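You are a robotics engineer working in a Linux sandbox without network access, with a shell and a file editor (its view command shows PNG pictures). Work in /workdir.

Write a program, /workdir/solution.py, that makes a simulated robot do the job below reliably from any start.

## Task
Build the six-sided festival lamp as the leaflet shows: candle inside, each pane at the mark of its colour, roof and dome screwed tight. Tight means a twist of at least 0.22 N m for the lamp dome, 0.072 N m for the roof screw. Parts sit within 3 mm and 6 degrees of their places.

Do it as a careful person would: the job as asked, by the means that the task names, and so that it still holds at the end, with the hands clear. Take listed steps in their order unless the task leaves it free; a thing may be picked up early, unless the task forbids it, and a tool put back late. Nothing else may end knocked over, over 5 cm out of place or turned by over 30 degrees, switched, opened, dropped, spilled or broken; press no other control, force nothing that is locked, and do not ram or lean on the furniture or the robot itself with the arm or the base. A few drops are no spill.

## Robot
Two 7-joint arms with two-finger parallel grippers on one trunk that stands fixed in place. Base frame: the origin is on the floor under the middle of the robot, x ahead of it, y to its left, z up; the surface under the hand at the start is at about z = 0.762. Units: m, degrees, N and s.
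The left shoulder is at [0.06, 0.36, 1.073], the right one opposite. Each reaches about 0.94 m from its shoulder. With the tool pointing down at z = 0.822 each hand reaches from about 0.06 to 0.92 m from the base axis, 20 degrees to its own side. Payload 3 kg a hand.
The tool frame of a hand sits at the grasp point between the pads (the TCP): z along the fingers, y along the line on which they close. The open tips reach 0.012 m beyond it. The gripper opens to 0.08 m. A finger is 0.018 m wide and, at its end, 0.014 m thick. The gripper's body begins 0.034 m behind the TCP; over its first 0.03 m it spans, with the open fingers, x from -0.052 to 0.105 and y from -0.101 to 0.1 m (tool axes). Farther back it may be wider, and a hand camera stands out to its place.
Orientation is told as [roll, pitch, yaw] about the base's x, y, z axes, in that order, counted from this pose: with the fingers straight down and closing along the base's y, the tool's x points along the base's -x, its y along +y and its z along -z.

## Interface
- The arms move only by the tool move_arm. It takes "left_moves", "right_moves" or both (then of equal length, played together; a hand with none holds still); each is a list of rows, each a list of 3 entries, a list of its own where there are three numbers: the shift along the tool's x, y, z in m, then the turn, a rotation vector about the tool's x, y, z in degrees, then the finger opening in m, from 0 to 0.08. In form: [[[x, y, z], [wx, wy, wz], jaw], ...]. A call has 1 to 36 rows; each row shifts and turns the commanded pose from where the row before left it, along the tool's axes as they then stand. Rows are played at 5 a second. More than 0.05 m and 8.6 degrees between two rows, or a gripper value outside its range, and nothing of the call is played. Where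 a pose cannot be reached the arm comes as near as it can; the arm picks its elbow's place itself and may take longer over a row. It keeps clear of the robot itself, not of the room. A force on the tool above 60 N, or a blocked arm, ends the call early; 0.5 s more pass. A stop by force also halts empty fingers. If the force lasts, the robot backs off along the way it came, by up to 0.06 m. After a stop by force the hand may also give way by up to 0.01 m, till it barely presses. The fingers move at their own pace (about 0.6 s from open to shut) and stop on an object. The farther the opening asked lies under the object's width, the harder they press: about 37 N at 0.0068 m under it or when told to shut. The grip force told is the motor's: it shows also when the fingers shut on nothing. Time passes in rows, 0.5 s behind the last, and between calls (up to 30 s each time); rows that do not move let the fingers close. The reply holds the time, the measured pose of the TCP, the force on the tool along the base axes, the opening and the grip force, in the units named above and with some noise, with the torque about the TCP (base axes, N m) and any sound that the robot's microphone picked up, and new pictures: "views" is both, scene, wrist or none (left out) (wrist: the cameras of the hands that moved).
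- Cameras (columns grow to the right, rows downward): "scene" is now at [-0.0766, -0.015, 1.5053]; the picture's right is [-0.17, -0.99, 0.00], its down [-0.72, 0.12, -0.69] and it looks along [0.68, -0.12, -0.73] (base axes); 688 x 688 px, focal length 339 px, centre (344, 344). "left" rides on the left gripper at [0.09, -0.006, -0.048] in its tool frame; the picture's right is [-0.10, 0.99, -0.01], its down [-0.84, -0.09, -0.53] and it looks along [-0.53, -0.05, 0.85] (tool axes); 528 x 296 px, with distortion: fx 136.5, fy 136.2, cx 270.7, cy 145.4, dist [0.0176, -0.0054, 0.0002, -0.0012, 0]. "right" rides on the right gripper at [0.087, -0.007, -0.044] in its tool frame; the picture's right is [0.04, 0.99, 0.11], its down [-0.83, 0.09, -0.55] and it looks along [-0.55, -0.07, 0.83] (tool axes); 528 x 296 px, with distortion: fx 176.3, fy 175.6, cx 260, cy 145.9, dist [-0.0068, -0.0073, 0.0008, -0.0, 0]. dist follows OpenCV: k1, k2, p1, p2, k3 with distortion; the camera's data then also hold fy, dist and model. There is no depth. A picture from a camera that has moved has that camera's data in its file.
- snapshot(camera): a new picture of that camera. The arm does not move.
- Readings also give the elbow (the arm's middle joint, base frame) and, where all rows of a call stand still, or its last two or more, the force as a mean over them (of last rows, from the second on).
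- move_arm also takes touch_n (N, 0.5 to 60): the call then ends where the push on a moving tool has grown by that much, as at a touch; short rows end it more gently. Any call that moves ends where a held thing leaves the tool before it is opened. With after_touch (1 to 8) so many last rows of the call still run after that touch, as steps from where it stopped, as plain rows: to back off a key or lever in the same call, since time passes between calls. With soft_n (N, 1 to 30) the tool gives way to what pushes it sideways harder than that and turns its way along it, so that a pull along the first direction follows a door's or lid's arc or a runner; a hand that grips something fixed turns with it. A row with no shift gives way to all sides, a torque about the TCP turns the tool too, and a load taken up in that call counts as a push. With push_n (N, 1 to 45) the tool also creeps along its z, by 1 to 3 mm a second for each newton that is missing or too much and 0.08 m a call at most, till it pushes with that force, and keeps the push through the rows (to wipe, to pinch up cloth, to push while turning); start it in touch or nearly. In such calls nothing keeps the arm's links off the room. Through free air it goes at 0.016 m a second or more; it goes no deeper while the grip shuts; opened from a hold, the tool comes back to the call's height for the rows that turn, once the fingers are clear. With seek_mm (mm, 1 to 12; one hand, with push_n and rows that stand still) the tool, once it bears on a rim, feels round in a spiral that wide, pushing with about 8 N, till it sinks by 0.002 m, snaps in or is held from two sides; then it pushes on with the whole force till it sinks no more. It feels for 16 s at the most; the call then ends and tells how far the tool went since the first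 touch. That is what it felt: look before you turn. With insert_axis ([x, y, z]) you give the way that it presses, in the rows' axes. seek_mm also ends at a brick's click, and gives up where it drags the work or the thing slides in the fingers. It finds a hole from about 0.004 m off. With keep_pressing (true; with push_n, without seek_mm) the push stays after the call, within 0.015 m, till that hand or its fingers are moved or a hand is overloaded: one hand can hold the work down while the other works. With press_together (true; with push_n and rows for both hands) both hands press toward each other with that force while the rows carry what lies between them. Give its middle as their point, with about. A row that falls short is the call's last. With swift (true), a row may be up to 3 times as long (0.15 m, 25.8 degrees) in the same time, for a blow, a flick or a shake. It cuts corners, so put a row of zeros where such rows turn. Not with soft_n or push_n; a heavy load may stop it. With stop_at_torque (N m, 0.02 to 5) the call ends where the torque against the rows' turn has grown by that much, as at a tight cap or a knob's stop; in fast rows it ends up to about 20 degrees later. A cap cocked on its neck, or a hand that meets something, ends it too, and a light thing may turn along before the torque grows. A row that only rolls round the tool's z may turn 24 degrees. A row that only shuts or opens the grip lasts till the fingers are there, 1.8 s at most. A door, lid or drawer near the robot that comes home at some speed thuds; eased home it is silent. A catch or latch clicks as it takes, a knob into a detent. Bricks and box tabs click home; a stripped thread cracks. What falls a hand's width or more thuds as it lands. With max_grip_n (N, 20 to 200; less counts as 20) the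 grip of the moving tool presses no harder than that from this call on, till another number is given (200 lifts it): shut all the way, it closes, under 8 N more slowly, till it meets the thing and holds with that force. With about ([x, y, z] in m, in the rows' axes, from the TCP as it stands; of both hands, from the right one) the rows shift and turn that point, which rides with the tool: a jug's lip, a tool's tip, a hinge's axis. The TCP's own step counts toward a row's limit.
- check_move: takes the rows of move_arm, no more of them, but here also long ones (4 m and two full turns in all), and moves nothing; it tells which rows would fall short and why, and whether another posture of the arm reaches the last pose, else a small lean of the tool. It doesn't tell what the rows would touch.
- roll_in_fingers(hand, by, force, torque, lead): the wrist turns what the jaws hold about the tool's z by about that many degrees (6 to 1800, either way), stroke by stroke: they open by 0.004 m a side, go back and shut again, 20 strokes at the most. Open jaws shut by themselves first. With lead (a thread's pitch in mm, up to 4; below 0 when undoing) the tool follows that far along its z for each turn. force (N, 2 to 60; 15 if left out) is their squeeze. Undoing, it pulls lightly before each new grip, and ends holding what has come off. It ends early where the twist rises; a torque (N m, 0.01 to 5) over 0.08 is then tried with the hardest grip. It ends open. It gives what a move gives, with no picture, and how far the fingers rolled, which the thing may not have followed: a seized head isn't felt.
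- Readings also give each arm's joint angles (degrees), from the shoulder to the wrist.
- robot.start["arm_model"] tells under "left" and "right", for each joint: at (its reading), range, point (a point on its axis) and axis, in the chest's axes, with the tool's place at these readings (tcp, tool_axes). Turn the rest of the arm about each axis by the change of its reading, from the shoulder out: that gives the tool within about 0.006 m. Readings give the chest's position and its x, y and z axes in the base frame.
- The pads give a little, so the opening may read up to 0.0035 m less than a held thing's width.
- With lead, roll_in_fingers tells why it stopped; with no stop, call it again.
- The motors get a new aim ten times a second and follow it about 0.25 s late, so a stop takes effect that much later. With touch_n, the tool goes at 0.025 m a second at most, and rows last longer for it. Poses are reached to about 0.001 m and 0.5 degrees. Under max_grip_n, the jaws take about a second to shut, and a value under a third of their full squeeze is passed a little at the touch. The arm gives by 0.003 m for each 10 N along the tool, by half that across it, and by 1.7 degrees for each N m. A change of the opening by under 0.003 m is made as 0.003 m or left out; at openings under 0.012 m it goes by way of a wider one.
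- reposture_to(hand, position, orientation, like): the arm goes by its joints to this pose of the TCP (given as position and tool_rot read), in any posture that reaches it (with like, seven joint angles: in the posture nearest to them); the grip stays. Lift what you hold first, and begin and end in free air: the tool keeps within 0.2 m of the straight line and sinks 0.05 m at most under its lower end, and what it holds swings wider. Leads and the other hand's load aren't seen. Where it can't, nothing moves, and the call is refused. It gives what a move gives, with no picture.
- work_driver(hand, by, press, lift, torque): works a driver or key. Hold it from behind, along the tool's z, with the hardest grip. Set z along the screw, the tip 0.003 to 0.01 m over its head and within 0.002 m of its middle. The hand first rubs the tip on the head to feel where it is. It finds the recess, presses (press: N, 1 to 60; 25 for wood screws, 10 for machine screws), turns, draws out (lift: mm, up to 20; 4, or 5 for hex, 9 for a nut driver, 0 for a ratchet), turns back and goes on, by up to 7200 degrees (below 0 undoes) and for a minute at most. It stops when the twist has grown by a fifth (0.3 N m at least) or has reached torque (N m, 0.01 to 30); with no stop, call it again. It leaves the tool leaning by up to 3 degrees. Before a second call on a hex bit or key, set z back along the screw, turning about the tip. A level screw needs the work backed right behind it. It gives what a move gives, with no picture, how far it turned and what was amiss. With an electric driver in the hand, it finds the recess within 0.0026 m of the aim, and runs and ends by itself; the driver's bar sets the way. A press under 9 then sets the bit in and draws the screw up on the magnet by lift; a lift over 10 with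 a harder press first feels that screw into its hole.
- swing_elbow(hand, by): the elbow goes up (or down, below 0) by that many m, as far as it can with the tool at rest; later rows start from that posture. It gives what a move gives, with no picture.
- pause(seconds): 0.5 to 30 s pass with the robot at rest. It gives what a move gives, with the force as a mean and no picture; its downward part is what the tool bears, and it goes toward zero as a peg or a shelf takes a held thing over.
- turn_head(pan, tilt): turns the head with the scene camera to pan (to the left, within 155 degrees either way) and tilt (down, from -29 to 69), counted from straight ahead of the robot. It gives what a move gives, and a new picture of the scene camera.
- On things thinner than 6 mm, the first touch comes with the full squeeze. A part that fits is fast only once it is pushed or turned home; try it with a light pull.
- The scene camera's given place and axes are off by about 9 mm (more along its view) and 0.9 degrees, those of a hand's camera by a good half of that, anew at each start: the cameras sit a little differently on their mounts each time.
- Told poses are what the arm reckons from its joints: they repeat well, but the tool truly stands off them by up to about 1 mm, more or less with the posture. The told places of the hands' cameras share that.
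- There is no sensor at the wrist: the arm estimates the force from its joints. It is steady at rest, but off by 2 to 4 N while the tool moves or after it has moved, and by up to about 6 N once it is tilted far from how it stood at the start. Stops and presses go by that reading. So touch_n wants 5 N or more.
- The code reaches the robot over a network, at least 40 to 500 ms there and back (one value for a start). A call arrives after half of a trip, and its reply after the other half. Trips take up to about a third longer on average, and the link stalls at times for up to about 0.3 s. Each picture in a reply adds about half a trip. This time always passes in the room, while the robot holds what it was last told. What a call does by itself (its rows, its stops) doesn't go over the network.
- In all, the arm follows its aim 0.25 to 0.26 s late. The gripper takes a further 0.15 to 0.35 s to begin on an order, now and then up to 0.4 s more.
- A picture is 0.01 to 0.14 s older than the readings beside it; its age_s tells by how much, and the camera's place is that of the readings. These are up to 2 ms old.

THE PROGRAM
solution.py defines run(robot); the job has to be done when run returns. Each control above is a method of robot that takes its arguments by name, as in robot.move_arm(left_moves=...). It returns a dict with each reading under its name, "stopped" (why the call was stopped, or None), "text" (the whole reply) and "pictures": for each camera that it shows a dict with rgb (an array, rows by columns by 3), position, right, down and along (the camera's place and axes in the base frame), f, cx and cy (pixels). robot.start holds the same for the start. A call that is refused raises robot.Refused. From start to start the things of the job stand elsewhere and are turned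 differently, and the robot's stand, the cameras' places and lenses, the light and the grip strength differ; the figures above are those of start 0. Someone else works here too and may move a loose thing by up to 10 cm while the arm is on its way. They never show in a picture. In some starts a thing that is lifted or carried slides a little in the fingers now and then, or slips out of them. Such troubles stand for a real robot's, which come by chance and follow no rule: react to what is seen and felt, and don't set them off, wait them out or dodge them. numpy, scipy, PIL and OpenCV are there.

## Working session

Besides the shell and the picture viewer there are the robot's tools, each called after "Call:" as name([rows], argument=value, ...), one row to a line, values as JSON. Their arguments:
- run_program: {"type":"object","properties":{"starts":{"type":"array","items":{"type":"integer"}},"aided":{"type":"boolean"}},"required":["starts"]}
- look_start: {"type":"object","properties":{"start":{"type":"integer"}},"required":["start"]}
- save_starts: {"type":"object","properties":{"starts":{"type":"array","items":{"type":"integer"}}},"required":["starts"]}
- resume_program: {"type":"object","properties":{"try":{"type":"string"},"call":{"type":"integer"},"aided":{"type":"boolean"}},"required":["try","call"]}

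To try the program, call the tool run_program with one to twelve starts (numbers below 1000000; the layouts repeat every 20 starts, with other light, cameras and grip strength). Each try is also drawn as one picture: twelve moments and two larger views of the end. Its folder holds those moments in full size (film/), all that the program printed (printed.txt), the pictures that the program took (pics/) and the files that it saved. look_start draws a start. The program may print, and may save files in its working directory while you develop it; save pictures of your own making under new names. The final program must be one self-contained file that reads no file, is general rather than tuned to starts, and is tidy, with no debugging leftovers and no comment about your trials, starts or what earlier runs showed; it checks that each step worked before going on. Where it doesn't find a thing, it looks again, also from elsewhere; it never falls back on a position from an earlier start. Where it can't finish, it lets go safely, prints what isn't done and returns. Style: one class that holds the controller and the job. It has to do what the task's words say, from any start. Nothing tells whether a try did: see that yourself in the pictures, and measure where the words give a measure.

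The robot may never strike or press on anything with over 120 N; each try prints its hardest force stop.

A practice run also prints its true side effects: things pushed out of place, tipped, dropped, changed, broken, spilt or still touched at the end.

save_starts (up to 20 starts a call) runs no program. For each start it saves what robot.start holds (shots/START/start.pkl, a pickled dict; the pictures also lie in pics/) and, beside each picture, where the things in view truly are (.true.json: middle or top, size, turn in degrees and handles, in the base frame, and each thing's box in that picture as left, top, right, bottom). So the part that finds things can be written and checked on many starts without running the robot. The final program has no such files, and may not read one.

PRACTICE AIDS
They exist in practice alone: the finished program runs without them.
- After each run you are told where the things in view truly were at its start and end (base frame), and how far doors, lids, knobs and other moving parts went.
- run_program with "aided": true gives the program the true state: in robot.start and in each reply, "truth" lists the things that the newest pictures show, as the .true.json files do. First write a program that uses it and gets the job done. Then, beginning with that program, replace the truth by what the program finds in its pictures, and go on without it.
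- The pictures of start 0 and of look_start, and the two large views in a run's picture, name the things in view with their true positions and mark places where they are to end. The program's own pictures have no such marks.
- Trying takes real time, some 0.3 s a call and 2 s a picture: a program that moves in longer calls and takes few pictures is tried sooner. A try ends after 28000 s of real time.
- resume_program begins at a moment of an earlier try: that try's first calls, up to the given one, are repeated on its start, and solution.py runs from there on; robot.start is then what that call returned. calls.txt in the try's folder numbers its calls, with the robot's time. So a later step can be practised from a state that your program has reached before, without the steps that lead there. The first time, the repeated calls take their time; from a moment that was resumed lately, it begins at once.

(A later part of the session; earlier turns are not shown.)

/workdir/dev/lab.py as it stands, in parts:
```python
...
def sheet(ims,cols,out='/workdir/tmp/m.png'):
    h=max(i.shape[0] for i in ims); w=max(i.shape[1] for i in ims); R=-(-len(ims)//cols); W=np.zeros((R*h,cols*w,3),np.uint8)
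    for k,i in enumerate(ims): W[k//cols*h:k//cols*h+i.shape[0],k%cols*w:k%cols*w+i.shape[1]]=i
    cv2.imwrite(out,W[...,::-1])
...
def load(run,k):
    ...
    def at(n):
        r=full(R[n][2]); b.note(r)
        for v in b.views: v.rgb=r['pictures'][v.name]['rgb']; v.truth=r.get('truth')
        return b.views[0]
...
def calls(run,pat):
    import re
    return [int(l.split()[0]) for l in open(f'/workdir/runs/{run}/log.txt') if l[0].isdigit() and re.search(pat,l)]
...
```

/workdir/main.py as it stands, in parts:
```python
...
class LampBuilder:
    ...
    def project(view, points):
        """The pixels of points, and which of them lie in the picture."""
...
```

Call:
run_program(starts=[142,146,149,150,154,155,158,159,160,164,172,177])

```text
start 142: the program ran to its end; ended at 1081 s after 461 calls; force stops 0; side effects: none; picture: runs/069_start142/film.png
truly, at the start (base frame, m): red mosaic pane middle [0.475, 0.093, 0.849], turned -5.0 degrees; blue mosaic pane middle [0.573, 0.205, 0.849], turned 170.0 degrees; yellow mosaic pane middle [0.421, 0.085, 0.849], turned 84.0 degrees; red mosaic pane middle [0.576, 0.077, 0.849], turned -172.0 degrees; blue mosaic pane middle [0.417, 0.215, 0.849], turned -153.0 degrees; yellow mosaic pane middle [0.488, 0.209, 0.849], turned 95.0 degrees; battery candle middle [0.389, -0.241, 0.845], turned -44.0 degrees; lamp roof middle [0.372, -0.348, 0.816], turned 41.0 degrees; lamp dome middle [0.53, -0.263, 0.832], turned 142.0 degrees; electric cross screwdriver middle [0.524, -0.425, 0.956], turned -96.0 degrees; way bar (green end pushed in: it drives in; red: o middle [0.519, -0.425, 0.906], slid to 0.005 (shut -0.005, open 0.005); tool block middle [0.525, -0.425, 0.832], turned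 -96.0 degrees; lamp frame middle [0.496, -0.085, 0.858], turned -96.0 degrees; festival lamp leaflet middle [0.8, -0.101, 0.927], turned -96.0 degrees; lamp board middle [0.476, -0.083, 0.801], turned -96.0 degrees
truly, at the end (base frame, m): red mosaic pane middle [0.552, -0.088, 0.865], turned 82.0 degrees; blue mosaic pane middle [0.53, -0.035, 0.865], turned -38.0 degrees; yellow mosaic pane middle [0.517, -0.134, 0.865], turned 22.0 degrees; red mosaic pane middle [0.439, -0.073, 0.865], turned -98.0 degrees; blue mosaic pane middle [0.461, -0.126, 0.865], turned -38.0 degrees; yellow mosaic pane middle [0.474, -0.028, 0.865], turned 22.0 degrees; battery candle middle [0.496, -0.081, 0.861], turned -46.0 degrees; lamp roof middle [0.495, -0.081, 0.932], turned 82.0 degrees; lamp dome middle [0.495, -0.081, 0.958], turned 125.0 degrees; electric cross screwdriver middle [0.524, -0.426, 0.956], turned -96.0 degrees; way bar (green end pushed in: it drives in; red: o middle [0.519, -0.425, 0.906], slid to 0.005 (shut -0.005, open 0.005); tool block middle [0.525, -0.425, 0.832], turned -96.0 degrees
truly, parts that move: way bar (green end pushed in: it drives in; red: o slides from -5 (shut) to 5 (open) mm: 5 at the start, 5 to 5 on the way, 5 at the end; electric cross screwdriver shaft turns from 0 (shut) to 360 (open) degrees: 0 at the start, -3683 to 0 on the way, -3683 at the end
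[184] Trouble with pane 5: the yellow pane slipped out of the fingers
[461] The lamp is built.
[461] sim 1081s real 1850s

start 146: the program ran to its end; ended at 1050 s after 420 calls; force stops 0; side effects: none; picture: runs/069_start146/film.png
truly, at the start (base frame, m): blue mosaic pane middle [0.692, 0.124, 0.802], turned 74.0 degrees; red mosaic pane middle [0.622, 0.13, 0.802], turned 172.0 degrees; yellow mosaic pane middle [0.527, 0.014, 0.802], turned -10.0 degrees; blue mosaic pane middle [0.607, 0.013, 0.802], turned -12.0 degrees; red mosaic pane middle [0.686, 0.005, 0.802], turned 170.0 degrees; yellow mosaic pane middle [0.543, 0.136, 0.802], turned 12.0 degrees; battery candle middle [0.54, -0.289, 0.798], turned -174.0 degrees; lamp roof middle [0.517, -0.487, 0.769], turned 172.0 degrees; roof screw middle [0.464, -0.257, 0.757], turned 51.0 degrees; lamp dome middle [0.714, -0.321, 0.785], turned -99.0 degrees; electric cross screwdriver middle [0.679, -0.455, 0.909], turned -94.0 degrees; tool block middle [0.681, -0.458, 0.785], turned -93.0 degrees; lamp frame middle [0.63, -0.153, 0.811], turned -92.0 degrees; lamp board middle [0.61, -0.159, 0.754], turned -93.0 degrees
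truly, at the end (base frame, m): blue mosaic pane middle [0.573, -0.148, 0.818], turned -94.0 degrees; red mosaic pane middle [0.662, -0.104, 0.818], turned -34.0 degrees; yellow mosaic pane middle [0.655, -0.203, 0.818], turned 26.0 degrees; blue mosaic pane middle [0.688, -0.155, 0.818], turned 86.0 degrees; red mosaic pane middle [0.599, -0.199, 0.818], turned -34.0 degrees; yellow mosaic pane middle [0.605, -0.1, 0.818], turned -154.0 degrees; battery candle middle [0.63, -0.152, 0.814], turned 155.0 degrees; lamp roof middle [0.631, -0.151, 0.885], turned 86.0 degrees; lamp dome middle [0.631, -0.151, 0.911], turned -138.0 degrees; electric cross screwdriver middle [0.68, -0.455, 0.909], turned -94.0 degrees; way bar (green end pushed in: it drives in; red: o middle [0.675, -0.456, 0.858], slid to 0.005 (shut -0.005, open 0.005); electric cross screwdriver shaft middle [0.681, -0.457, 0.805], turned to -3664.5 degrees (shut 0.0, open 360.0); tool block middle [0.681, -0.458, 0.785], turned -93.0 degrees
truly, parts that move: way bar (green end pushed in: it drives in; red: o slides from -5 (shut) to 5 (open) mm: 5 at the start, 5 to 5 on the way, 5 at the end; electric cross screwdriver shaft turns from 0 (shut) to 360 (open) degrees: 0.1 at the start, -3664.5 to 0.1 on the way, -3664.5 at the end
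[420] The lamp is built.
[420] sim 1050s real 1765s

start 149: the program ran to its end; ended at 951 s after 415 calls; force stops 0; side effects: none; picture: runs/069_start149/film.png
truly, at the start (base frame, m): yellow mosaic pane middle [0.63, 0.082, 0.806], turned -7.0 degrees; blue mosaic pane middle [0.462, 0.099, 0.806], turned 25.0 degrees; red mosaic pane middle [0.527, -0.006, 0.806], turned 93.0 degrees; yellow mosaic pane middle [0.632, -0.036, 0.806], turned 30.0 degrees; blue mosaic pane middle [0.552, 0.091, 0.806], turned -17.0 degrees; red mosaic pane middle [0.452, -0.021, 0.806], turned -29.0 degrees; battery candle middle [0.442, -0.338, 0.802], turned 87.0 degrees; lamp roof middle [0.409, -0.509, 0.772], turned 144.0 degrees; lamp dome middle [0.567, -0.414, 0.789], turned -165.0 degrees; electric cross screwdriver middle [0.584, -0.539, 0.913], turned -95.0 degrees; way bar (green end pushed in: it drives in; red: o middle [0.579, -0.538, 0.862], slid to 0.005 (shut -0.005, open 0.005); tool block middle [0.585, -0.538, 0.789], turned -95.0 degrees; lamp frame middle [0.548, -0.199, 0.815], turned -95.0 degrees; lamp board middle [0.528, -0.198, 0.758], turned -95.0 degrees; festival lamp leaflet middle [0.859, -0.223, 0.876], turned -106.0 degrees
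truly, at the end (base frame, m): yellow mosaic pane middle [0.493, -0.192, 0.822], turned -96.0 degrees; blue mosaic pane middle [0.516, -0.244, 0.822], turned 144.0 degrees; red mosaic pane middle [0.572, -0.251, 0.822], turned 24.0 degrees; yellow mosaic pane middle [0.607, -0.205, 0.822], turned 84.0 degrees; blue mosaic pane middle [0.583, -0.153, 0.822], turned -36.0 degrees; red mosaic pane middle [0.527, -0.146, 0.822], turned -156.0 degrees; battery candle middle [0.549, -0.198, 0.818], turned 55.0 degrees; lamp roof middle [0.55, -0.199, 0.888], turned 84.0 degrees; lamp dome middle [0.55, -0.199, 0.915], turned -52.0 degrees; electric cross screwdriver middle [0.586, -0.537, 0.913], turned -95.0 degrees; way bar (green end pushed in: it drives in; red: o middle [0.581, -0.537, 0.862], slid to 0.005 (shut -0.005, open 0.005); electric cross screwdriver shaft middle [0.585, -0.538, 0.809], turned to -3657.6 degrees (shut 0.0, open 360.0); tool block middle [0.585, -0.538, 0.789], turned -95.0 degrees
truly, parts that move: way bar (green end pushed in: it drives in; red: o slides from -5 (shut) to 5 (open) mm: 5 at the start, 5 to 5 on the way, 5 at the end; electric cross screwdriver shaft turns from 0 (shut) to 360 (open) degrees: 0 at the start, -3657.6 to 0 on the way, -3657.6 at the end
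[415] The lamp is built.
[415] sim 951s real 1667s

start 150: the program ran to its end; ended at 938 s after 429 calls; force stops 0; side effects: none; picture: runs/069_start150/film.png
truly, at the start (base frame, m): yellow mosaic pane middle [0.615, 0.291, 0.786], turned 11.0 degrees; blue mosaic pane middle [0.7, 0.167, 0.786], turned 177.0 degrees; red mosaic pane middle [0.684, 0.29, 0.786], turned -12.0 degrees; yellow mosaic pane middle [0.622, 0.165, 0.786], turned 169.0 degrees; blue mosaic pane middle [0.52, 0.168, 0.786], turned -10.0 degrees; red mosaic pane middle [0.53, 0.287, 0.786], turned 14.0 degrees; battery candle middle [0.557, -0.171, 0.782], turned 11.0 degrees; lamp roof middle [0.551, -0.279, 0.752], turned 164.0 degrees; lamp dome middle [0.662, -0.207, 0.769], turned -108.0 degrees; electric cross screwdriver middle [0.691, -0.339, 0.893], turned -90.0 degrees; way bar (green end pushed in: it drives in; red: o middle [0.687, -0.339, 0.842], slid to 0.005 (shut -0.005, open 0.005); tool block middle [0.692, -0.338, 0.769], turned -90.0 degrees; lamp frame middle [0.629, -0.003, 0.795], turned -90.0 degrees; lamp board middle [0.609, -0.003, 0.738], turned -90.0 degrees
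truly, at the end (base frame, m): yellow mosaic pane middle [0.573, -0.002, 0.802], turned -91.0 degrees; blue mosaic pane middle [0.602, -0.051, 0.802], turned 149.0 degrees; red mosaic pane middle [0.658, -0.052, 0.802], turned -151.0 degrees; yellow mosaic pane middle [0.687, -0.003, 0.802], turned 89.0 degrees; blue mosaic pane middle [0.659, 0.047, 0.802], turned -31.0 degrees; red mosaic pane middle [0.603, 0.048, 0.802], turned -151.0 degrees; battery candle middle [0.631, -0.003, 0.798], turned 11.0 degrees; lamp roof middle [0.63, -0.001, 0.868], turned -91.0 degrees; lamp dome middle [0.63, -0.001, 0.895], turned 15.0 degrees; electric cross screwdriver middle [0.695, -0.336, 0.893], turned -91.0 degrees
truly, parts that move: way bar (green end pushed in: it drives in; red: o slides from -5 (shut) to 5 (open) mm: 5 at the start, 5 to 5 on the way, 5 at the end; electric cross screwdriver shaft turns from 0 (shut) to 360 (open) degrees: 0 at the start, -3674.4 to 0 on the way, -3674.4 at the end
[429] The lamp is built.
[429] sim 938s real 1614s

start 154: the program ran to its end; ended at 1004 s after 435 calls; force stops 0; side effects: none; picture: runs/069_start154/film.png
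truly, at the start (base frame, m): red mosaic pane middle [0.57, 0.097, 0.842], turned 170.0 degrees; blue mosaic pane middle [0.574, 0.217, 0.842], turned 17.0 degrees; yellow mosaic pane middle [0.494, 0.098, 0.842], turned -1.0 degrees; red mosaic pane middle [0.39, 0.103, 0.842], turned 15.0 degrees; blue mosaic pane middle [0.484, 0.22, 0.842], turned 167.0 degrees; yellow mosaic pane middle [0.404, 0.225, 0.842], turned 168.0 degrees; battery candle middle [0.402, -0.202, 0.838], turned 104.0 degrees; lamp roof middle [0.375, -0.369, 0.808], turned 145.0 degrees; roof screw middle [0.345, -0.196, 0.805], turned 113.0 degrees; roof screw middle [0.344, -0.226, 0.805], turned 66.0 degrees; lamp dome middle [0.532, -0.291, 0.825], turned 41.0 degrees; electric cross screwdriver middle [0.547, -0.408, 0.949], turned -92.0 degrees; way bar (green end pushed in: it drives in; red: o middle [0.542, -0.408, 0.898], slid to 0.005 (shut -0.005, open 0.005); tool block middle [0.548, -0.408, 0.825], turned -92.0 degrees; lamp frame middle [0.494, -0.071, 0.851], turned -92.0 degrees; festival lamp leaflet middle [0.798, -0.095, 0.92], turned -98.0 degrees
truly, at the end (base frame, m): red mosaic pane middle [0.552, -0.073, 0.858], turned -93.0 degrees; blue mosaic pane middle [0.465, -0.118, 0.858], turned 148.0 degrees; yellow mosaic pane middle [0.522, -0.121, 0.858], turned -153.0 degrees; red mosaic pane middle [0.438, -0.068, 0.858], turned -92.0 degrees; blue mosaic pane middle [0.525, -0.021, 0.858], turned -32.0 degrees; yellow mosaic pane middle [0.469, -0.019, 0.858], turned -152.0 degrees; battery candle middle [0.496, -0.071, 0.854], turned 103.0 degrees; lamp roof middle [0.495, -0.07, 0.924], turned 88.0 degrees; roof screw middle [0.492, -0.136, 0.913],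 turned 97.0 degrees; roof screw middle [0.498, -0.004, 0.913], turned 48.0 degrees; lamp dome middle [0.495, -0.07, 0.951], turned 133.0 degrees; electric cross screwdriver middle [0.549, -0.405, 0.949], turned -92.0 degrees; way bar (green end pushed in: it drives in; red: o middle [0.544, -0.406, 0.898], slid to 0.005 (shut -0.005, open 0.005); electric cross screwdriver shaft middle [0.549, -0.407, 0.845], turned to -3615.7 degrees (shut 0.0, open 360.0); tool block middle [0.548, -0.408, 0.825], turned -92.0 degrees
truly, parts that move: way bar (green end pushed in: it drives in; red: o slides from -5 (shut) to 5 (open) mm: 5 at the start, 5 to 5 on the way, 5 at the end; electric cross screwdriver shaft turns from 0 (shut) to 360 (open) degrees: 0 at the start, -3615.7 to 0 on the way, -3615.7 at the end
[435] The lamp is built.
[435] sim 1004s real 1689s

start 155: the program ran to its end; ended at 1042 s after 467 calls; force stops 0; side effects: none; picture: runs/069_start155/film.png
truly, at the start (base frame, m): blue mosaic pane middle [0.518, 0.327, 0.777], turned -163.0 degrees; red mosaic pane middle [0.421, 0.196, 0.777], turned -86.0 degrees; yellow mosaic pane middle [0.35, 0.189, 0.777], turned -147.0 degrees; blue mosaic pane middle [0.354, 0.308, 0.777], turned 173.0 degrees; red mosaic pane middle [0.501, 0.212, 0.777], turned 151.0 degrees; yellow mosaic pane middle [0.428, 0.318, 0.777], turned 167.0 degrees; battery candle middle [0.422, -0.117, 0.773], turned 170.0 degrees; lamp roof middle [0.376, -0.301, 0.743], turned 64.0 degrees; roof screw middle [0.33, -0.096, 0.74], turned 63.0 degrees; roof screw middle [0.348, -0.142, 0.74], turned -84.0 degrees; lamp dome middle [0.576, -0.162, 0.76], turned 55.0 degrees; electric cross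 screwdriver middle [0.573, -0.296, 0.884], turned -84.0 degrees; way bar (green end pushed in: it drives in; red: o middle [0.569, -0.297, 0.833], slid to 0.005 (shut -0.005, open 0.005); electric cross screwdriver shaft middle [0.574, -0.296, 0.78], turned to 0.0 degrees (shut 0.0, open 360.0); tool block middle [0.575, -0.296, 0.76], turned -84.0 degrees; lamp frame middle [0.477, 0.031, 0.786], turned -84.0 degrees
truly, at the end (base frame, m): blue mosaic pane middle [0.534, 0.037, 0.793], turned -85.0 degrees; red mosaic pane middle [0.452, -0.019, 0.793], turned -25.0 degrees; yellow mosaic pane middle [0.444, 0.079, 0.793], turned -145.0 degrees; blue mosaic pane middle [0.42, 0.027, 0.793], turned 95.0 degrees; red mosaic pane middle [0.5, 0.084, 0.793], turned 155.0 degrees; yellow mosaic pane middle [0.509, -0.014, 0.793], turned -145.0 degrees; battery candle middle [0.476, 0.033, 0.789], turned 174.0 degrees; lamp roof middle [0.476, 0.033, 0.859], turned 95.0 degrees; roof screw middle [0.482, -0.034, 0.848], turned 70.0 degrees; roof screw middle [0.471, 0.098, 0.848], turned -88.0 degrees; lamp dome middle [0.476, 0.033, 0.886], turned 171.0 degrees
truly, parts that move: way bar (green end pushed in: it drives in; red: o slides from -5 (shut) to 5 (open) mm: 5 at the start, 5 to 5 on the way, 5 at the end; electric cross screwdriver shaft turns from 0 (shut) to 360 (open) degrees: 0 at the start, -3740.6 to 0 on the way, -3740.6 at the end
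[44] Trouble with the candle: the candle slipped out of the fingers
[150] Trouble with pane 3: the red pane slipped out of the fingers
[467] The lamp is built.
[467] sim 1042s real 1732s

start 158: the program ran to its end; ended at 1101 s after 415 calls; force stops 0; side effects: none; picture: runs/069_start158/film.png
truly, at the start (base frame, m): yellow mosaic pane middle [0.656, 0.266, 0.817], turned 34.0 degrees; red mosaic pane middle [0.462, 0.123, 0.817], turned 108.0 degrees; blue mosaic pane middle [0.55, 0.258, 0.817], turned 88.0 degrees; yellow mosaic pane middle [0.638, 0.152, 0.817], turned 100.0 degrees; red mosaic pane middle [0.566, 0.145, 0.817], turned -172.0 degrees; blue mosaic pane middle [0.491, 0.264, 0.817], turned -98.0 degrees; battery candle middle [0.497, -0.191, 0.813], turned 19.0 degrees; lamp roof middle [0.476, -0.303, 0.783], turned 87.0 degrees; lamp dome middle [0.66, -0.197, 0.8], turned 46.0 degrees; electric cross screwdriver middle [0.653, -0.324, 0.924], turned -90.0 degrees; way bar (green end pushed in: it drives in; red: o middle [0.647, -0.325, 0.873], slid to 0.005 (shut -0.005, open 0.005); electric cross screwdriver shaft middle [0.651, -0.326, 0.82], turned to 0.1 degrees (shut 0.0, open 360.0); tool block middle [0.651, -0.326, 0.8], turned -90.0 degrees; festival lamp leaflet middle [0.879, -0.079, 0.891], turned -94.0 degrees; lamp frame middle [0.587, -0.015, 0.826], turned -89.0 degrees; lamp board middle [0.567, -0.024, 0.769], turned -90.0 degrees
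truly, at the end (base frame, m): yellow mosaic pane middle [0.645, -0.014, 0.833], turned -89.0 degrees; red mosaic pane middle [0.56, -0.065, 0.833], turned 151.0 degrees; blue mosaic pane middle [0.559, 0.034, 0.833], turned 31.0 degrees; yellow mosaic pane middle [0.531, -0.015, 0.833], turned 91.0 degrees; red mosaic pane middle [0.615, 0.036, 0.833], turned -29.0 degrees; blue mosaic pane middle [0.617, -0.063, 0.833], turned 31.0 degrees; battery candle middle [0.589, -0.015, 0.829], turned 20.0 degrees; lamp roof middle [0.588, -0.014, 0.899], turned 91.0 degrees; roof screw middle [0.587, 0.052, 0.888], turned -67.0 degrees; lamp dome middle [0.588, -0.014, 0.926], turned 169.0 degrees; electric cross screwdriver middle [0.651, -0.325, 0.924], turned -90.0 degrees
truly, parts that move: way bar (green end pushed in: it drives in; red: o slides from -5 (shut) to 5 (open) mm: 5 at the start, 5 to 5 on the way, 5 at the end; electric cross screwdriver shaft turns from 0 (shut) to 360 (open) degrees: 0.1 at the start, -3732.2 to 0.1 on the way, -3732.2 at the end
[415] The lamp is built.
[415] sim 1101s real 1641s

start 159: the program ran to its end; ended at 1165 s after 420 calls; force stops 0; side effects: none; picture: runs/069_start159/film.png
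truly, at the start (base frame, m): red mosaic pane middle [0.466, 0.237, 0.81], turned -144.0 degrees; blue mosaic pane middle [0.659, 0.139, 0.81], turned 161.0 degrees; yellow mosaic pane middle [0.48, 0.118, 0.81], turned 177.0 degrees; red mosaic pane middle [0.627, 0.268, 0.81], turned 144.0 degrees; blue mosaic pane middle [0.545, 0.127, 0.81], turned -178.0 degrees; yellow mosaic pane middle [0.574, 0.238, 0.81], turned 92.0 degrees; battery candle middle [0.562, -0.228, 0.806], turned -133.0 degrees; lamp roof middle [0.548, -0.357, 0.776], turned -36.0 degrees; roof screw middle [0.48, -0.184, 0.773], turned -83.0 degrees; roof screw middle [0.484, -0.214, 0.773], turned -54.0 degrees; lamp dome middle [0.708, -0.254, 0.793], turned 35.0 degrees; electric cross screwdriver middle [0.712, -0.364, 0.917], turned -83.0 degrees; way bar (green end pushed in: it drives in; red: o middle [0.707, -0.364, 0.866], slid to 0.005 (shut -0.005, open 0.005); electric cross screwdriver shaft middle [0.712, -0.363, 0.813], turned to 0.0 degrees (shut 0.0, open 360.0); tool block middle [0.713, -0.363, 0.793], turned -83.0 degrees; lamp frame middle [0.609, -0.038, 0.819], turned -83.0 degrees
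truly, at the end (base frame, m): red mosaic pane middle [0.555, -0.046, 0.826], turned 96.0 degrees; blue mosaic pane middle [0.588, -0.091, 0.826], turned 156.0 degrees; yellow mosaic pane middle [0.577, 0.007, 0.826], turned 37.0 degrees; red mosaic pane middle [0.667, -0.032, 0.826], turned 96.0 degrees; blue mosaic pane middle [0.634, 0.013, 0.826], turned -24.0 degrees; yellow mosaic pane middle [0.645, -0.085, 0.826], turned 37.0 degrees; battery candle middle [0.612, -0.04, 0.822], turned -164.0 degrees; lamp roof middle [0.611, -0.039, 0.892], turned -84.0 degrees; lamp dome middle [0.611, -0.039, 0.919], turned 141.0 degrees; electric cross screwdriver middle [0.714, -0.36, 0.917], turned -84.0 degrees; way bar (green end pushed in: it drives in; red: o middle [0.709, -0.362, 0.866], slid to 0.005 (shut -0.005, open 0.005)
truly, parts that move: way bar (green end pushed in: it drives in; red: o slides from -5 (shut) to 5 (open) mm: 5 at the start, 5 to 5 on the way, 5 at the end; electric cross screwdriver shaft turns from 0 (shut) to 360 (open) degrees: 0 at the start, -3685.8 to 0 on the way, -3685.8 at the end
[388] Trouble with tightening the dome: the dome isn't tight yet
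[420] The lamp is built.
[420] sim 1165s real 1991s

start 160: the program ran to its end; ended at 971 s after 427 calls; force stops 0; side effects: none; picture: runs/069_start160/film.png
truly, at the start (base frame, m): blue mosaic pane middle [0.657, 0.068, 0.824], turned -79.0 degrees; red mosaic pane middle [0.497, 0.047, 0.824], turned 12.0 degrees; yellow mosaic pane middle [0.678, 0.166, 0.824], turned 11.0 degrees; blue mosaic pane middle [0.587, 0.046, 0.824], turned 175.0 degrees; red mosaic pane middle [0.588, 0.166, 0.824], turned 153.0 degrees; yellow mosaic pane middle [0.498, 0.167, 0.824], turned -146.0 degrees; battery candle middle [0.552, -0.291, 0.82], turned -55.0 degrees; lamp roof middle [0.513, -0.414, 0.791], turned 21.0 degrees; lamp dome middle [0.714, -0.333, 0.807], turned -159.0 degrees; electric cross screwdriver middle [0.669, -0.46, 0.931], turned -90.0 degrees; tool block middle [0.67, -0.459, 0.807], turned -90.0 degrees; lamp frame middle [0.606, -0.124, 0.833], turned -90.0 degrees; lamp board middle [0.586, -0.124, 0.776], turned -90.0 degrees
truly, at the end (base frame, m): blue mosaic pane middle [0.552, -0.124, 0.84], turned -92.0 degrees; red mosaic pane middle [0.578, -0.175, 0.84], turned 148.0 degrees; yellow mosaic pane middle [0.582, -0.075, 0.84], turned 28.0 degrees; blue mosaic pane middle [0.666, -0.128, 0.84], turned -92.0 degrees; red mosaic pane middle [0.639, -0.078, 0.84], turned 148.0 degrees; yellow mosaic pane middle [0.635, -0.177, 0.84], turned -152.0 degrees; battery candle middle [0.608, -0.127, 0.836], turned -86.0 degrees; lamp roof middle [0.609, -0.127, 0.907], turned -92.0 degrees; lamp dome middle [0.609, -0.127, 0.934], turned -106.0 degrees; electric cross screwdriver middle [0.67, -0.457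, 0.931], turned -90.0 degrees; way bar (green end pushed in: it drives in; red: o middle [0.665, -0.458, 0.881], slid to 0.005 (shut -0.005, open 0.005); electric cross screwdriver shaft middle [0.67, -0.459, 0.827], turned to -3597.1 degrees (shut 0.0, open 360.0); tool block middle [0.67, -0.459, 0.807], turned -90.0 degrees
truly, parts that move: way bar (green end pushed in: it drives in; red: o slides from -5 (shut) to 5 (open) mm: 5 at the start, 5 to 5 on the way, 5 at the end; electric cross screwdriver shaft turns from 0 (shut) to 360 (open) degrees: -0 at the start, -3597.1 to -0 on the way, -3597.1 at the end
[427] The lamp is built.
[427] sim 971s real 1657s

start 164: the program ran to its end; ended at 990 s after 436 calls; force stops 0; side effects: none; picture: runs/069_start164/film.png
truly, at the start (base frame, m): blue mosaic pane middle [0.586, 0.159, 0.843], turned 144.0 degrees; red mosaic pane middle [0.384, 0.167, 0.843], turned -94.0 degrees; yellow mosaic pane middle [0.471, 0.061, 0.843], turned -78.0 degrees; blue mosaic pane middle [0.401, 0.048, 0.843], turned -156.0 degrees; red mosaic pane middle [0.491, 0.164, 0.843], turned -10.0 degrees; yellow mosaic pane middle [0.581, 0.04, 0.843], turned -31.0 degrees; battery candle middle [0.451, -0.268, 0.839], turned 19.0 degrees; lamp roof middle [0.39, -0.375, 0.81], turned 60.0 degrees; roof screw middle [0.352, -0.25, 0.807], turned -93.0 degrees; roof screw middle [0.35, -0.28, 0.807], turned -170.0 degrees; lamp dome middle [0.606, -0.35, 0.826], turned 10.0 degrees; electric cross screwdriver middle [0.551, -0.465, 0.95], turned -93.0 degrees; way bar (green end pushed in: it drives in; red: o middle [0.546, -0.465, 0.9], slid to 0.005 (shut -0.005, open 0.005); electric cross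 screwdriver shaft middle [0.551, -0.465, 0.846], turned to 0.0 degrees (shut 0.0, open 360.0); tool block middle [0.552, -0.465, 0.826], turned -93.0 degrees; lamp frame middle [0.503, -0.127, 0.852], turned -93.0 degrees
truly, at the end (base frame, m): blue mosaic pane middle [0.446, -0.123, 0.859], turned 86.0 degrees; red mosaic pane middle [0.472, -0.174, 0.859], turned -34.0 degrees; yellow mosaic pane middle [0.529, -0.178, 0.859], turned -154.0 degrees; blue mosaic pane middle [0.561, -0.13, 0.859], turned -94.0 degrees; red mosaic pane middle [0.534, -0.079, 0.859], turned -34.0 degrees; yellow mosaic pane middle [0.477, -0.076, 0.859], turned -154.0 degrees; battery candle middle [0.503, -0.127, 0.855], turned 18.0 degrees; lamp roof middle [0.503, -0.127, 0.926], turned 87.0 degrees; lamp dome middle [0.503, -0.127, 0.952], turned 42.0 degrees; electric cross screwdriver middle [0.549, -0.462, 0.95], turned -92.0 degrees; way bar (green end pushed in: it drives in; red: o middle [0.545, -0.463, 0.9], slid to 0.005 (shut -0.005, open 0.005); electric cross screwdriver shaft middle [0.552, -0.464, 0.846], turned to -3633.6 degrees (shut 0.0, open 360.0); tool block middle [0.552, -0.465, 0.826], turned -93.0 degrees
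truly, parts that move: way bar (green end pushed in: it drives in; red: o slides from -5 (shut) to 5 (open) mm: 5 at the start, 5 to 5 on the way, 5 at the end; electric cross screwdriver shaft turns from 0 (shut) to 360 (open) degrees: 0 at the start, -3633.6 to 0 on the way, -3633.6 at the end
[380] Trouble with the dome: the dome isn't where it was seen
[436] The lamp is built.
[436] sim 990s real 1719s

start 172: the program ran to its end; ended at 968 s after 402 calls; force stops 0; side effects: none; picture: runs/069_start172/film.png
truly, at the start (base frame, m): red mosaic pane middle [0.519, 0.253, 0.843], turned -96.0 degrees; blue mosaic pane middle [0.626, 0.245, 0.843], turned -94.0 degrees; yellow mosaic pane middle [0.436, 0.139, 0.843], turned -179.0 degrees; red mosaic pane middle [0.596, 0.123, 0.843], turned -178.0 degrees; blue mosaic pane middle [0.527, 0.132, 0.843], turned -94.0 degrees; yellow mosaic pane middle [0.458, 0.251, 0.843], turned 159.0 degrees; battery candle middle [0.41, -0.219, 0.839], turned -40.0 degrees; lamp roof middle [0.397, -0.339, 0.81], turned -168.0 degrees; lamp dome middle [0.611, -0.237, 0.826], turned -77.0 degrees; electric cross screwdriver middle [0.576, -0.336, 0.95], turned -94.0 degrees; way bar (green end pushed in: it drives in; red: o middle [0.57, -0.336, 0.9], slid to 0.005 (shut -0.005, open 0.005); electric cross screwdriver shaft middle [0.574, -0.337, 0.846], turned to 0.1 degrees (shut 0.0, open 360.0); tool block middle [0.574, -0.338, 0.826], turned -94.0 degrees; lamp frame middle [0.534, -0.031, 0.852], turned -94.0 degrees; lamp board middle [0.514, -0.037, 0.795], turned -94.0 degrees; festival lamp leaflet middle [0.825, -0.133, 0.922], turned -91.0 degrees
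truly, at the end (base frame, m): red mosaic pane middle [0.48, -0.025, 0.859], turned -95.0 degrees; blue mosaic pane middle [0.505, -0.077, 0.859], turned -35.0 degrees; yellow mosaic pane middle [0.513, 0.023, 0.859], turned -155.0 degrees; red mosaic pane middle [0.594, -0.034, 0.859], turned -95.0 degrees; blue mosaic pane middle [0.57, 0.018, 0.859], turned -35.0 degrees; yellow mosaic pane middle [0.562, -0.082, 0.859], turned -155.0 degrees; battery candle middle [0.538, -0.03, 0.855], turned -41.0 degrees; lamp roof middle [0.538, -0.03, 0.926], turned 85.0 degrees; roof screw middle [0.543, 0.036, 0.915], turned -82.0 degrees; lamp dome middle [0.538, -0.03, 0.952], turned 68.0 degrees; electric cross screwdriver middle [0.574, -0.336, 0.95], turned -95.0 degrees; way bar (green end pushed in: it drives in; red: o middle [0.569, -0.336, 0.9], slid to 0.005 (shut -0.005, open 0.005)
truly, parts that move: way bar (green end pushed in: it drives in; red: o slides from -5 (shut) to 5 (open) mm: 5 at the start, 5 to 5 on the way, 5 at the end; electric cross screwdriver shaft turns from 0 (shut) to 360 (open) degrees: 0.1 at the start, -3739 to 0.1 on the way, -3739 at the end
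[402] The lamp is built.
[402] sim 968s real 1440s

start 177: the program ran to its end; ended at 1436 s after 693 calls; force stops 0; side effects: none; picture: runs/069_start177/film.png
truly, at the start (base frame, m): yellow mosaic pane middle [0.494, 0.114, 0.797], turned -90.0 degrees; red mosaic pane middle [0.563, 0.225, 0.797], turned 105.0 degrees; blue mosaic pane middle [0.505, 0.235, 0.797], turned -171.0 degrees; yellow mosaic pane middle [0.658, 0.23, 0.797], turned -168.0 degrees; red mosaic pane middle [0.677, 0.107, 0.8], turned -90.0 degrees; blue mosaic pane middle [0.584, 0.114, 0.797], turned -90.0 degrees; battery candle middle [0.547, -0.223, 0.793], turned -54.0 degrees; lamp roof middle [0.49, -0.361, 0.763], turned -62.0 degrees; roof screw middle [0.438, -0.185, 0.751], turned 124.0 degrees; roof screw middle [0.434, -0.211, 0.751], turned 119.0 degrees; lamp dome middle [0.699, -0.254, 0.78], turned -68.0 degrees; electric cross screwdriver middle [0.617, -0.376, 0.904], turned -125.0 degrees; way bar (green end pushed in: it drives in; red: o middle [0.614, -0.374, 0.853], slid to 0.005 (shut -0.005, open 0.005); electric cross screwdriver shaft middle [0.619, -0.377, 0.8], turned to -0.0 degrees (shut 0.0, open 360.0); tool block middle [0.62, -0.376, 0.78], turned -99.0 degrees; lamp frame middle [0.597, -0.054, 0.806], turned -94.0 degrees
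truly, at the end (base frame, m): yellow mosaic pane middle [0.654, -0.059, 0.813], turned -95.0 degrees; red mosaic pane middle [0.565, -0.101, 0.813], turned 145.0 degrees; blue mosaic pane middle [0.574, -0.002, 0.813], turned 25.0 degrees; yellow mosaic pane middle [0.541, -0.049, 0.813], turned 85.0 degrees; red mosaic pane middle [0.63, -0.006, 0.813], turned -35.0 degrees; blue mosaic pane middle [0.621, -0.106, 0.813], turned -155.0 degrees; battery candle middle [0.598, -0.054, 0.809], turned -86.0 degrees; lamp roof middle [0.598, -0.053, 0.879], turned -95.0 degrees; lamp dome middle [0.598, -0.053, 0.906], turned -21.0 degrees; electric cross screwdriver middle [0.623, -0.375, 0.904], turned -125.0 degrees
truly, parts that move: way bar (green end pushed in: it drives in; red: o slides from -5 (shut) to 5 (open) mm: 5 at the start, 5 to 5 on the way, 5 at the end; electric cross screwdriver shaft turns from 0 (shut) to 360 (open) degrees: -0 at the start, -3623.7 to -0 on the way, -3623.7 at the end
[332] Trouble with starting screw 2: the fingers missed the screw
[342] Trouble with starting screw 2: the fingers missed the screw
[352] Trouble with starting screw 2: the fingers missed the screw
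[365] Trouble with starting screw 2: the fingers missed the screw
[378] Trouble with starting screw 2: the fingers missed the screw
[384] Trouble with starting screw 2: the screw isn't where it was seen
[430] Trouble with starting screw 2: there is no room for the right hand at the screw
[669] Trouble with tightening the dome: the dome isn't tight yet
[693] The lamp is built.
[693] sim 1436s real 2288s
```

```bash
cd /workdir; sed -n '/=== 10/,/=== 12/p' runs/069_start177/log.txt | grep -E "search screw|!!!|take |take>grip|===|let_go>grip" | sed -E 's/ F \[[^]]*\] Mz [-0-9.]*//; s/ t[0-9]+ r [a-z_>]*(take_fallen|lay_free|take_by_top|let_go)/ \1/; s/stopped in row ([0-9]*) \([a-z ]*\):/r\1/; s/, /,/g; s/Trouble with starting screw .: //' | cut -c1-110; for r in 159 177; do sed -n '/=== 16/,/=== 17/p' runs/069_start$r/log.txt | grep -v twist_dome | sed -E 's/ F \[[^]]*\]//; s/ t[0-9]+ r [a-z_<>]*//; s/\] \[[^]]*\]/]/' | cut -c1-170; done
```

```text
=== 10 starting screw 1 (call 274)
    search screw  True [0.62,0.5] [434.8,-211.5,745.4,0.0,-0.0,115.7] 
    search screw  True [0.61,0.47] [438.1,-184.4,744.6,-0.0,0.0,-28.3] 
    search screw  True [0.78,0.67] [433.7,-211.7,745.6,-0.0,-0.0,115.7] 
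299 take_by_top>take [426.4,-213.0,764.5] [0.0,-0.1,10.7] w16.3  
300 take_by_top>take>grip [426.4,-213.0,764.6] [0.0,-0.1,10.7] w7.7  
    search screw HELD False [0.4] [-7.5,-0.0,19.0,180.0,0.0,75.0] 
312 let_go>grip [599.6,4.1,886.1] [0.2,0.0,70.6] w14.6  
321 let_go>grip [601.9,11.6,886.0] [-0.6,-0.2,44.3] w14.6  
=== 11 starting screw 2 (call 322)
    search screw  True [0.77,0.7] [438.4,-184.5,744.5,-0.0,0.0,-28.3] 
329 take_by_top>take [431.1,-184.2,763.6] [-0.2,0.0,1.5] w14.6  
330 take_by_top>take>grip [430.2,-184.3,763.2] [0.3,0.2,1.7] w3.2  
331 take_by_top>take>grip [431.0,-184.5,763.3] [0.3,0.2,1.7] w15.2  
332 take_by_top>take [430.8,-184.5,781.6] [-0.3,-0.2,1.7] w15.2  
!!! the fingers missed the screw
    search screw  True [0.45,0.35] [436.3,-186.1,744.4,-0.0,0.0,-28.3] 
339 take_by_top>take [429.1,-186.0,763.9] [0.1,0.0,1.8] w15.2  
340 take_by_top>take>grip [429.0,-185.9,764.1] [0.1,0.0,1.9] w0.0  
341 take_by_top>take>grip [428.7,-187.0,763.7] [0.1,0.0,1.9] w15.0  
342 take_by_top>take [429.3,-185.8,780.8] [0.1,0.0,1.9] w15.0  
!!! the fingers missed the screw
    search screw  True [0.52,0.46] [436.0,-186.9,744.3,-0.0,0.0,-28.3] 
349 take_by_top>take [428.8,-184.5,764.0] [-0.2,-0.2,-13.2] w15.0  
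350 take_by_top>take>grip [428.7,-184.5,764.1] [-0.2,-0.2,-13.2] w0.3  
351 take_by_top>take>grip [428.9,-184.5,763.1] [-0.2,-0.2,-13.2] w15.3  
352 take_by_top>take [428.4,-185.8,781.8] [0.3,0.3,-13.3] w15.3  
!!! the fingers missed the screw
    search screw  True [0.46,0.44] [435.4,-189.3,744.3,-0.0,0.0,-28.3] 
362 take_by_top>take [428.2,-190.9,763.8] [0.0,-0.2,16.6] w15.3  
363 take_by_top>take>grip [428.2,-190.9,763.8] [0.0,-0.2,16.6] w2.9  
364 take_by_top>take>grip [428.2,-190.9,763.9] [0.0,-0.2,16.6] w15.0  
365 take_by_top>take [428.6,-191.7,781.4] [0.3,0.1,17.1] w15.0  
!!! the fingers missed the screw
    search screw  True [0.48,0.29] [435.8,-188.6,744.1,-0.0,0.0,-28.3] 
375 take_by_top>take [429.0,-187.0,763.6] [0.3,0.0,-13.2] w15.0  
376 take_by_top>take>grip [429.0,-187.0,763.6] [0.3,0.0,-13.2] w2.9  
377 take_by_top>take>grip [429.0,-187.0,763.6] [0.3,0.0,-13.2] w15.0  
378 take_by_top>take [428.0,-186.8,780.8] [-0.2,-0.1,-13.7] w15.0  
!!! the fingers missed the screw
    search screw  False [0.24,0.2] [435.8,-188.6,744.1,-0.0,0.0,-28.3] 
!!! the screw isn't where it was seen
    search screw  True [0.46,0.5] [439.4,-186.6,746.8,74.0,0.0,-6.8] 
    search screw  True [0.56,0.4] [440.8,-187.3,746.8,74.0,-0.0,-19.5] 
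406 lay_free>take [431.5,-192.8,756.9] [0.0,-0.3,-12.7] w20.9  r21 TOUCH
408 lay_free>take>grip [431.2,-193.0,757.9] [-0.1,-0.3,-12.7] w12.7  
416 let_go>grip [488.0,-355.3,757.1] [0.0,-0.2,-74.9] w19.8  
    search screw  True [0.62,0.64] [483.3,-365.8,746.7,74.0,0.0,135.9] 
!!! there is no room for the right hand at the screw
    search screw  True [0.54,0.62] [483.8,-366.8,746.8,74.0,-0.0,143.4] 
    search screw  True [0.57,0.45] [484.5,-366.0,746.8,74.0,-0.0,142.5] 
446 lay_free>take [489.5,-359.5,756.9] [0.0,-0.2,13.8] w19.6  
448 lay_free>take>grip [489.4,-359.5,757.2] [0.1,-0.2,13.9] w7.7  
456 let_go>grip [489.9,-360.9,757.1] [0.1,0.1,119.6] w14.7  
    search screw  True [0.52,0.57] [493.6,-367.0,746.7,74.0,0.0,-144.1] 
    search screw  True [0.74,0.66] [494.4,-366.3,746.7,74.0,0.0,-147.6] 
481 take_fallen>take [484.3,-351.0,757.1] [-0.3,-0.1,-57.7] w18.7  r23 TOUCH
483 take_fallen>take>grip [484.2,-351.0,757.5] [-0.3,-0.1,-57.7] w7.5  
    search screw HELD False [0.39] [-18.1,-0.0,10.8,-106.0,-0.0,-90.0] 
492 let_go>grip [588.7,-124.5,887.5] [-0.9,74.2,-125.4] w15.5  
499 let_go>grip [591.6,-120.2,885.7] [-0.1,-0.3,44.6] w14.6  
=== 12 tightening screw 1 (call 500)
=== 16 tightening the dome (call 385)
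386 [610.5, -38.5, 941.7] Mz -0.07 w40.6  fingers rolled: 514.0 | strokes: 7
387 [610.5, -38.5, 941.7] Mz -0.02 w25.5  fingers rolled: 2.0 | strokes: 5 | stopped: the arm has no room for the strokes
388 [610.3, -38.6, 991.2] Mz -0.21 w44.4  
!!! Trouble with tightening the dome: the dome isn't tight yet
389 [610.3, -39.1, 979.5] Mz -0.05 w44.4  
390 [610.7, -38.4, 939.0] Mz -0.07 w44.4  
391 [609.8, -40.4, 939.1] Mz -0.11 w40.3  fingers rolled: 539.0 | strokes: 6 | stopped: the twist at the wrist rose to the torque asked for
411 [609.7, -39.4, 976.0] Mz -0.15 w44.8  
=== 17 checking the dome (call 411)
=== 16 tightening the dome (call 564)
565 [596.9, -54.1, 927.5] Mz -0.07 w40.7  fingers rolled: 864.0 | strokes: 7
566 [597.4, -53.5, 926.3] Mz -0.05 w38.7  fingers rolled: 160.0 | strokes: 6 | stopped: the twist at the wrist rose to the torque asked for
669 [596.4, -51.8, 931.3] Mz -0.05 w44.7  right hand out of reach, approached as far as the arm can: row 1 (row 1: joint 7 at its end (1 is at the shoulder); short by 0.0
!!! Trouble with tightening the dome: the dome isn't tight yet
670 [598.0, -53.6, 965.4] Mz -0.1 w44.7  
671 [598.2, -53.1, 924.8] Mz 0.13 w44.7  
672 [597.9, -53.1, 925.1] Mz 0.02 w41.0  fingers rolled: 0.0 | strokes: 2 | stopped: the twist at the wrist rose to the torque asked for
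684 [598.0, -53.3, 963.6] Mz -0.23 w44.9  
=== 17 checking the dome (call 684)
```

```bash
cd /workdir/dev && python - <<'E'
from lab import *
import re
b=load('069_start177',11); ims=[]
n0=calls('069_start177','PIC'); n0=[n for n in n0 if 322<n<350]; print(n0)
for n in n0:
    v=b.at(n); u=b.project(v,np.array([[438.4,-184.5,750.]]))[0][0].astype(int)
    ims.append(cv2.resize(v.rgb[max(0,u[1]-30):u[1]+30,u[0]-35:u[0]+35],None,fx=4,fy=4,interpolation=cv2.INTER_CUBIC))
sheet(ims,3)
for n in list(range(566,670,6))+list(range(672,685)):
    r=b.R[n][2]; print(n,r['right_tool_rot'][2],r['right_ft_torque'][2],r['right_joint angles'][6],end=' | ')
print()
R=pickle.load(open('/workdir/runs/069_start159/rec.pkl','rb'))
for n in (385,386,387,390,391): r=R[n][2]; print(n,r['right_tool_rot'],r['right_joint angles'])
for d in sorted(glob.glob('/workdir/runs/06[49]*')+glob.glob('/workdir/runs/057*')):
    R=pickle.load(open(d+'/rec.pkl','rb')); Q=[(i,r) for i,(n,k,r) in enumerate(R) if n=='roll_in_fingers' and k['by']==1080]
    if Q: print(d[-3:],round(R[Q[0][0]-1][2]['right_joint angles'][6]),[round(r['right_joint angles'][6]) for i,r in Q],sum(1 for n,k,r in R if k.get('push_n')),end=' | ')
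E
```

```text
[325, 327, 335, 337, 345, 347]
566 -123.9 -0.05 114.3 | 572 -126.2 0.2 116.5 | 578 -130.0 0.32 118.2 | 584 -130.1 0.28 118.2 | 590 -130.1 0.26 118.3 | 596 -130.1 0.25 118.3 | 602 -130.1 0.06 118.3 | 608 -130.0 0.11 118.2 | 614 -129.9 0.14 118.1 | 620 -129.9 0.17 118.1 | 626 -129.8 0.19 118.1 | 632 -129.8 0.2 118.0 | 638 -130.1 0.09 118.3 | 644 -130.0 0.12 118.2 | 650 -129.9 0.16 118.1 | 656 -129.9 0.19 118.1 | 662 -129.9 0.19 118.1 | 668 -129.9 0.05 118.1 | 672 44.0 0.02 -54.1 | 673 44.0 0.02 -54.1 | 674 44.0 0.03 -54.1 | 675 44.1 0.06 -54.1 | 676 43.6 0.27 -53.7 | 677 42.6 0.21 -52.7 | 678 41.6 0.34 -51.7 | 679 40.6 0.37 -50.7 | 680 39.6 0.28 -49.7 | 681 38.9 0.37 -49.0 | 682 38.7 0.7 -48.8 | 683 38.8 -0.05 -48.8 | 684 37.3 -0.23 -46.6 | 
385 [0.1, -0.2, 50.6] [24.3, 23.4, 6.4, 106.2, -3.1, 50.3, -18.3]
386 [0.1, 0.6, -128.3] [92.3, 76.1, -89.7, 101.1, 76.8, 86.7, 119.8]
387 [0.1, 0.6, -128.2] [92.3, 76.1, -89.7, 101.1, 76.8, 86.6, 119.7]
390 [0.0, -0.1, 44.9] [92.0, 77.2, -90.1, 100.7, 77.4, 87.7, -53.3]
391 [-0.1, 0.0, 85.2] [58.6, 26.9, -31.3, 106.3, 17.5, 51.4, -66.2]
122 -22 [99, -100] 18 | 123 -15 [104, -80] 22 | 126 -26 [118, -33] 16 | 129 -5 [95, -83] 22 | 130 -22 [119, -32] 24 | 134 -9 [92, -11] 25 | 135 -12 [101, -78] 10 | 136 -19 [106, -84] 13 | 138 -29 [119, -40] 15 | 139 -21 [107, -78] 15 | 140 -17 [100, -82] 14 | 141 -28 [106, -36] 14 | 143 -15 [105, -78] 10 | 144 -32 [98, -100] 8 | 147 -23 [98, -89] 36 | 153 -13 [98, -82] 20 | 156 -21 [106, -82] 12 | 157 -23 [105, -87] 14 | 165 -13 [99, -88] 25 | 185 -30 [92, -106] 20 | 142 -21 [101, -99] 21 | 146 -26 [118, -24] 8 | 149 -34 [94, -110] 14 | 150 -22 [119, -29] 21 | 154 -9 [93, -81] 21 | 155 -20 [110, -83] 10 | 158 -25 [101, -91] 12 | 159 -18 [120, 120, -66] 16 | 160 -17 [100, -77] 9 | 164 -15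 [97, -91] 16 | 172 -17 [102, -92] 8 | 177 -16 [120, 114, -54] 101 | 
```

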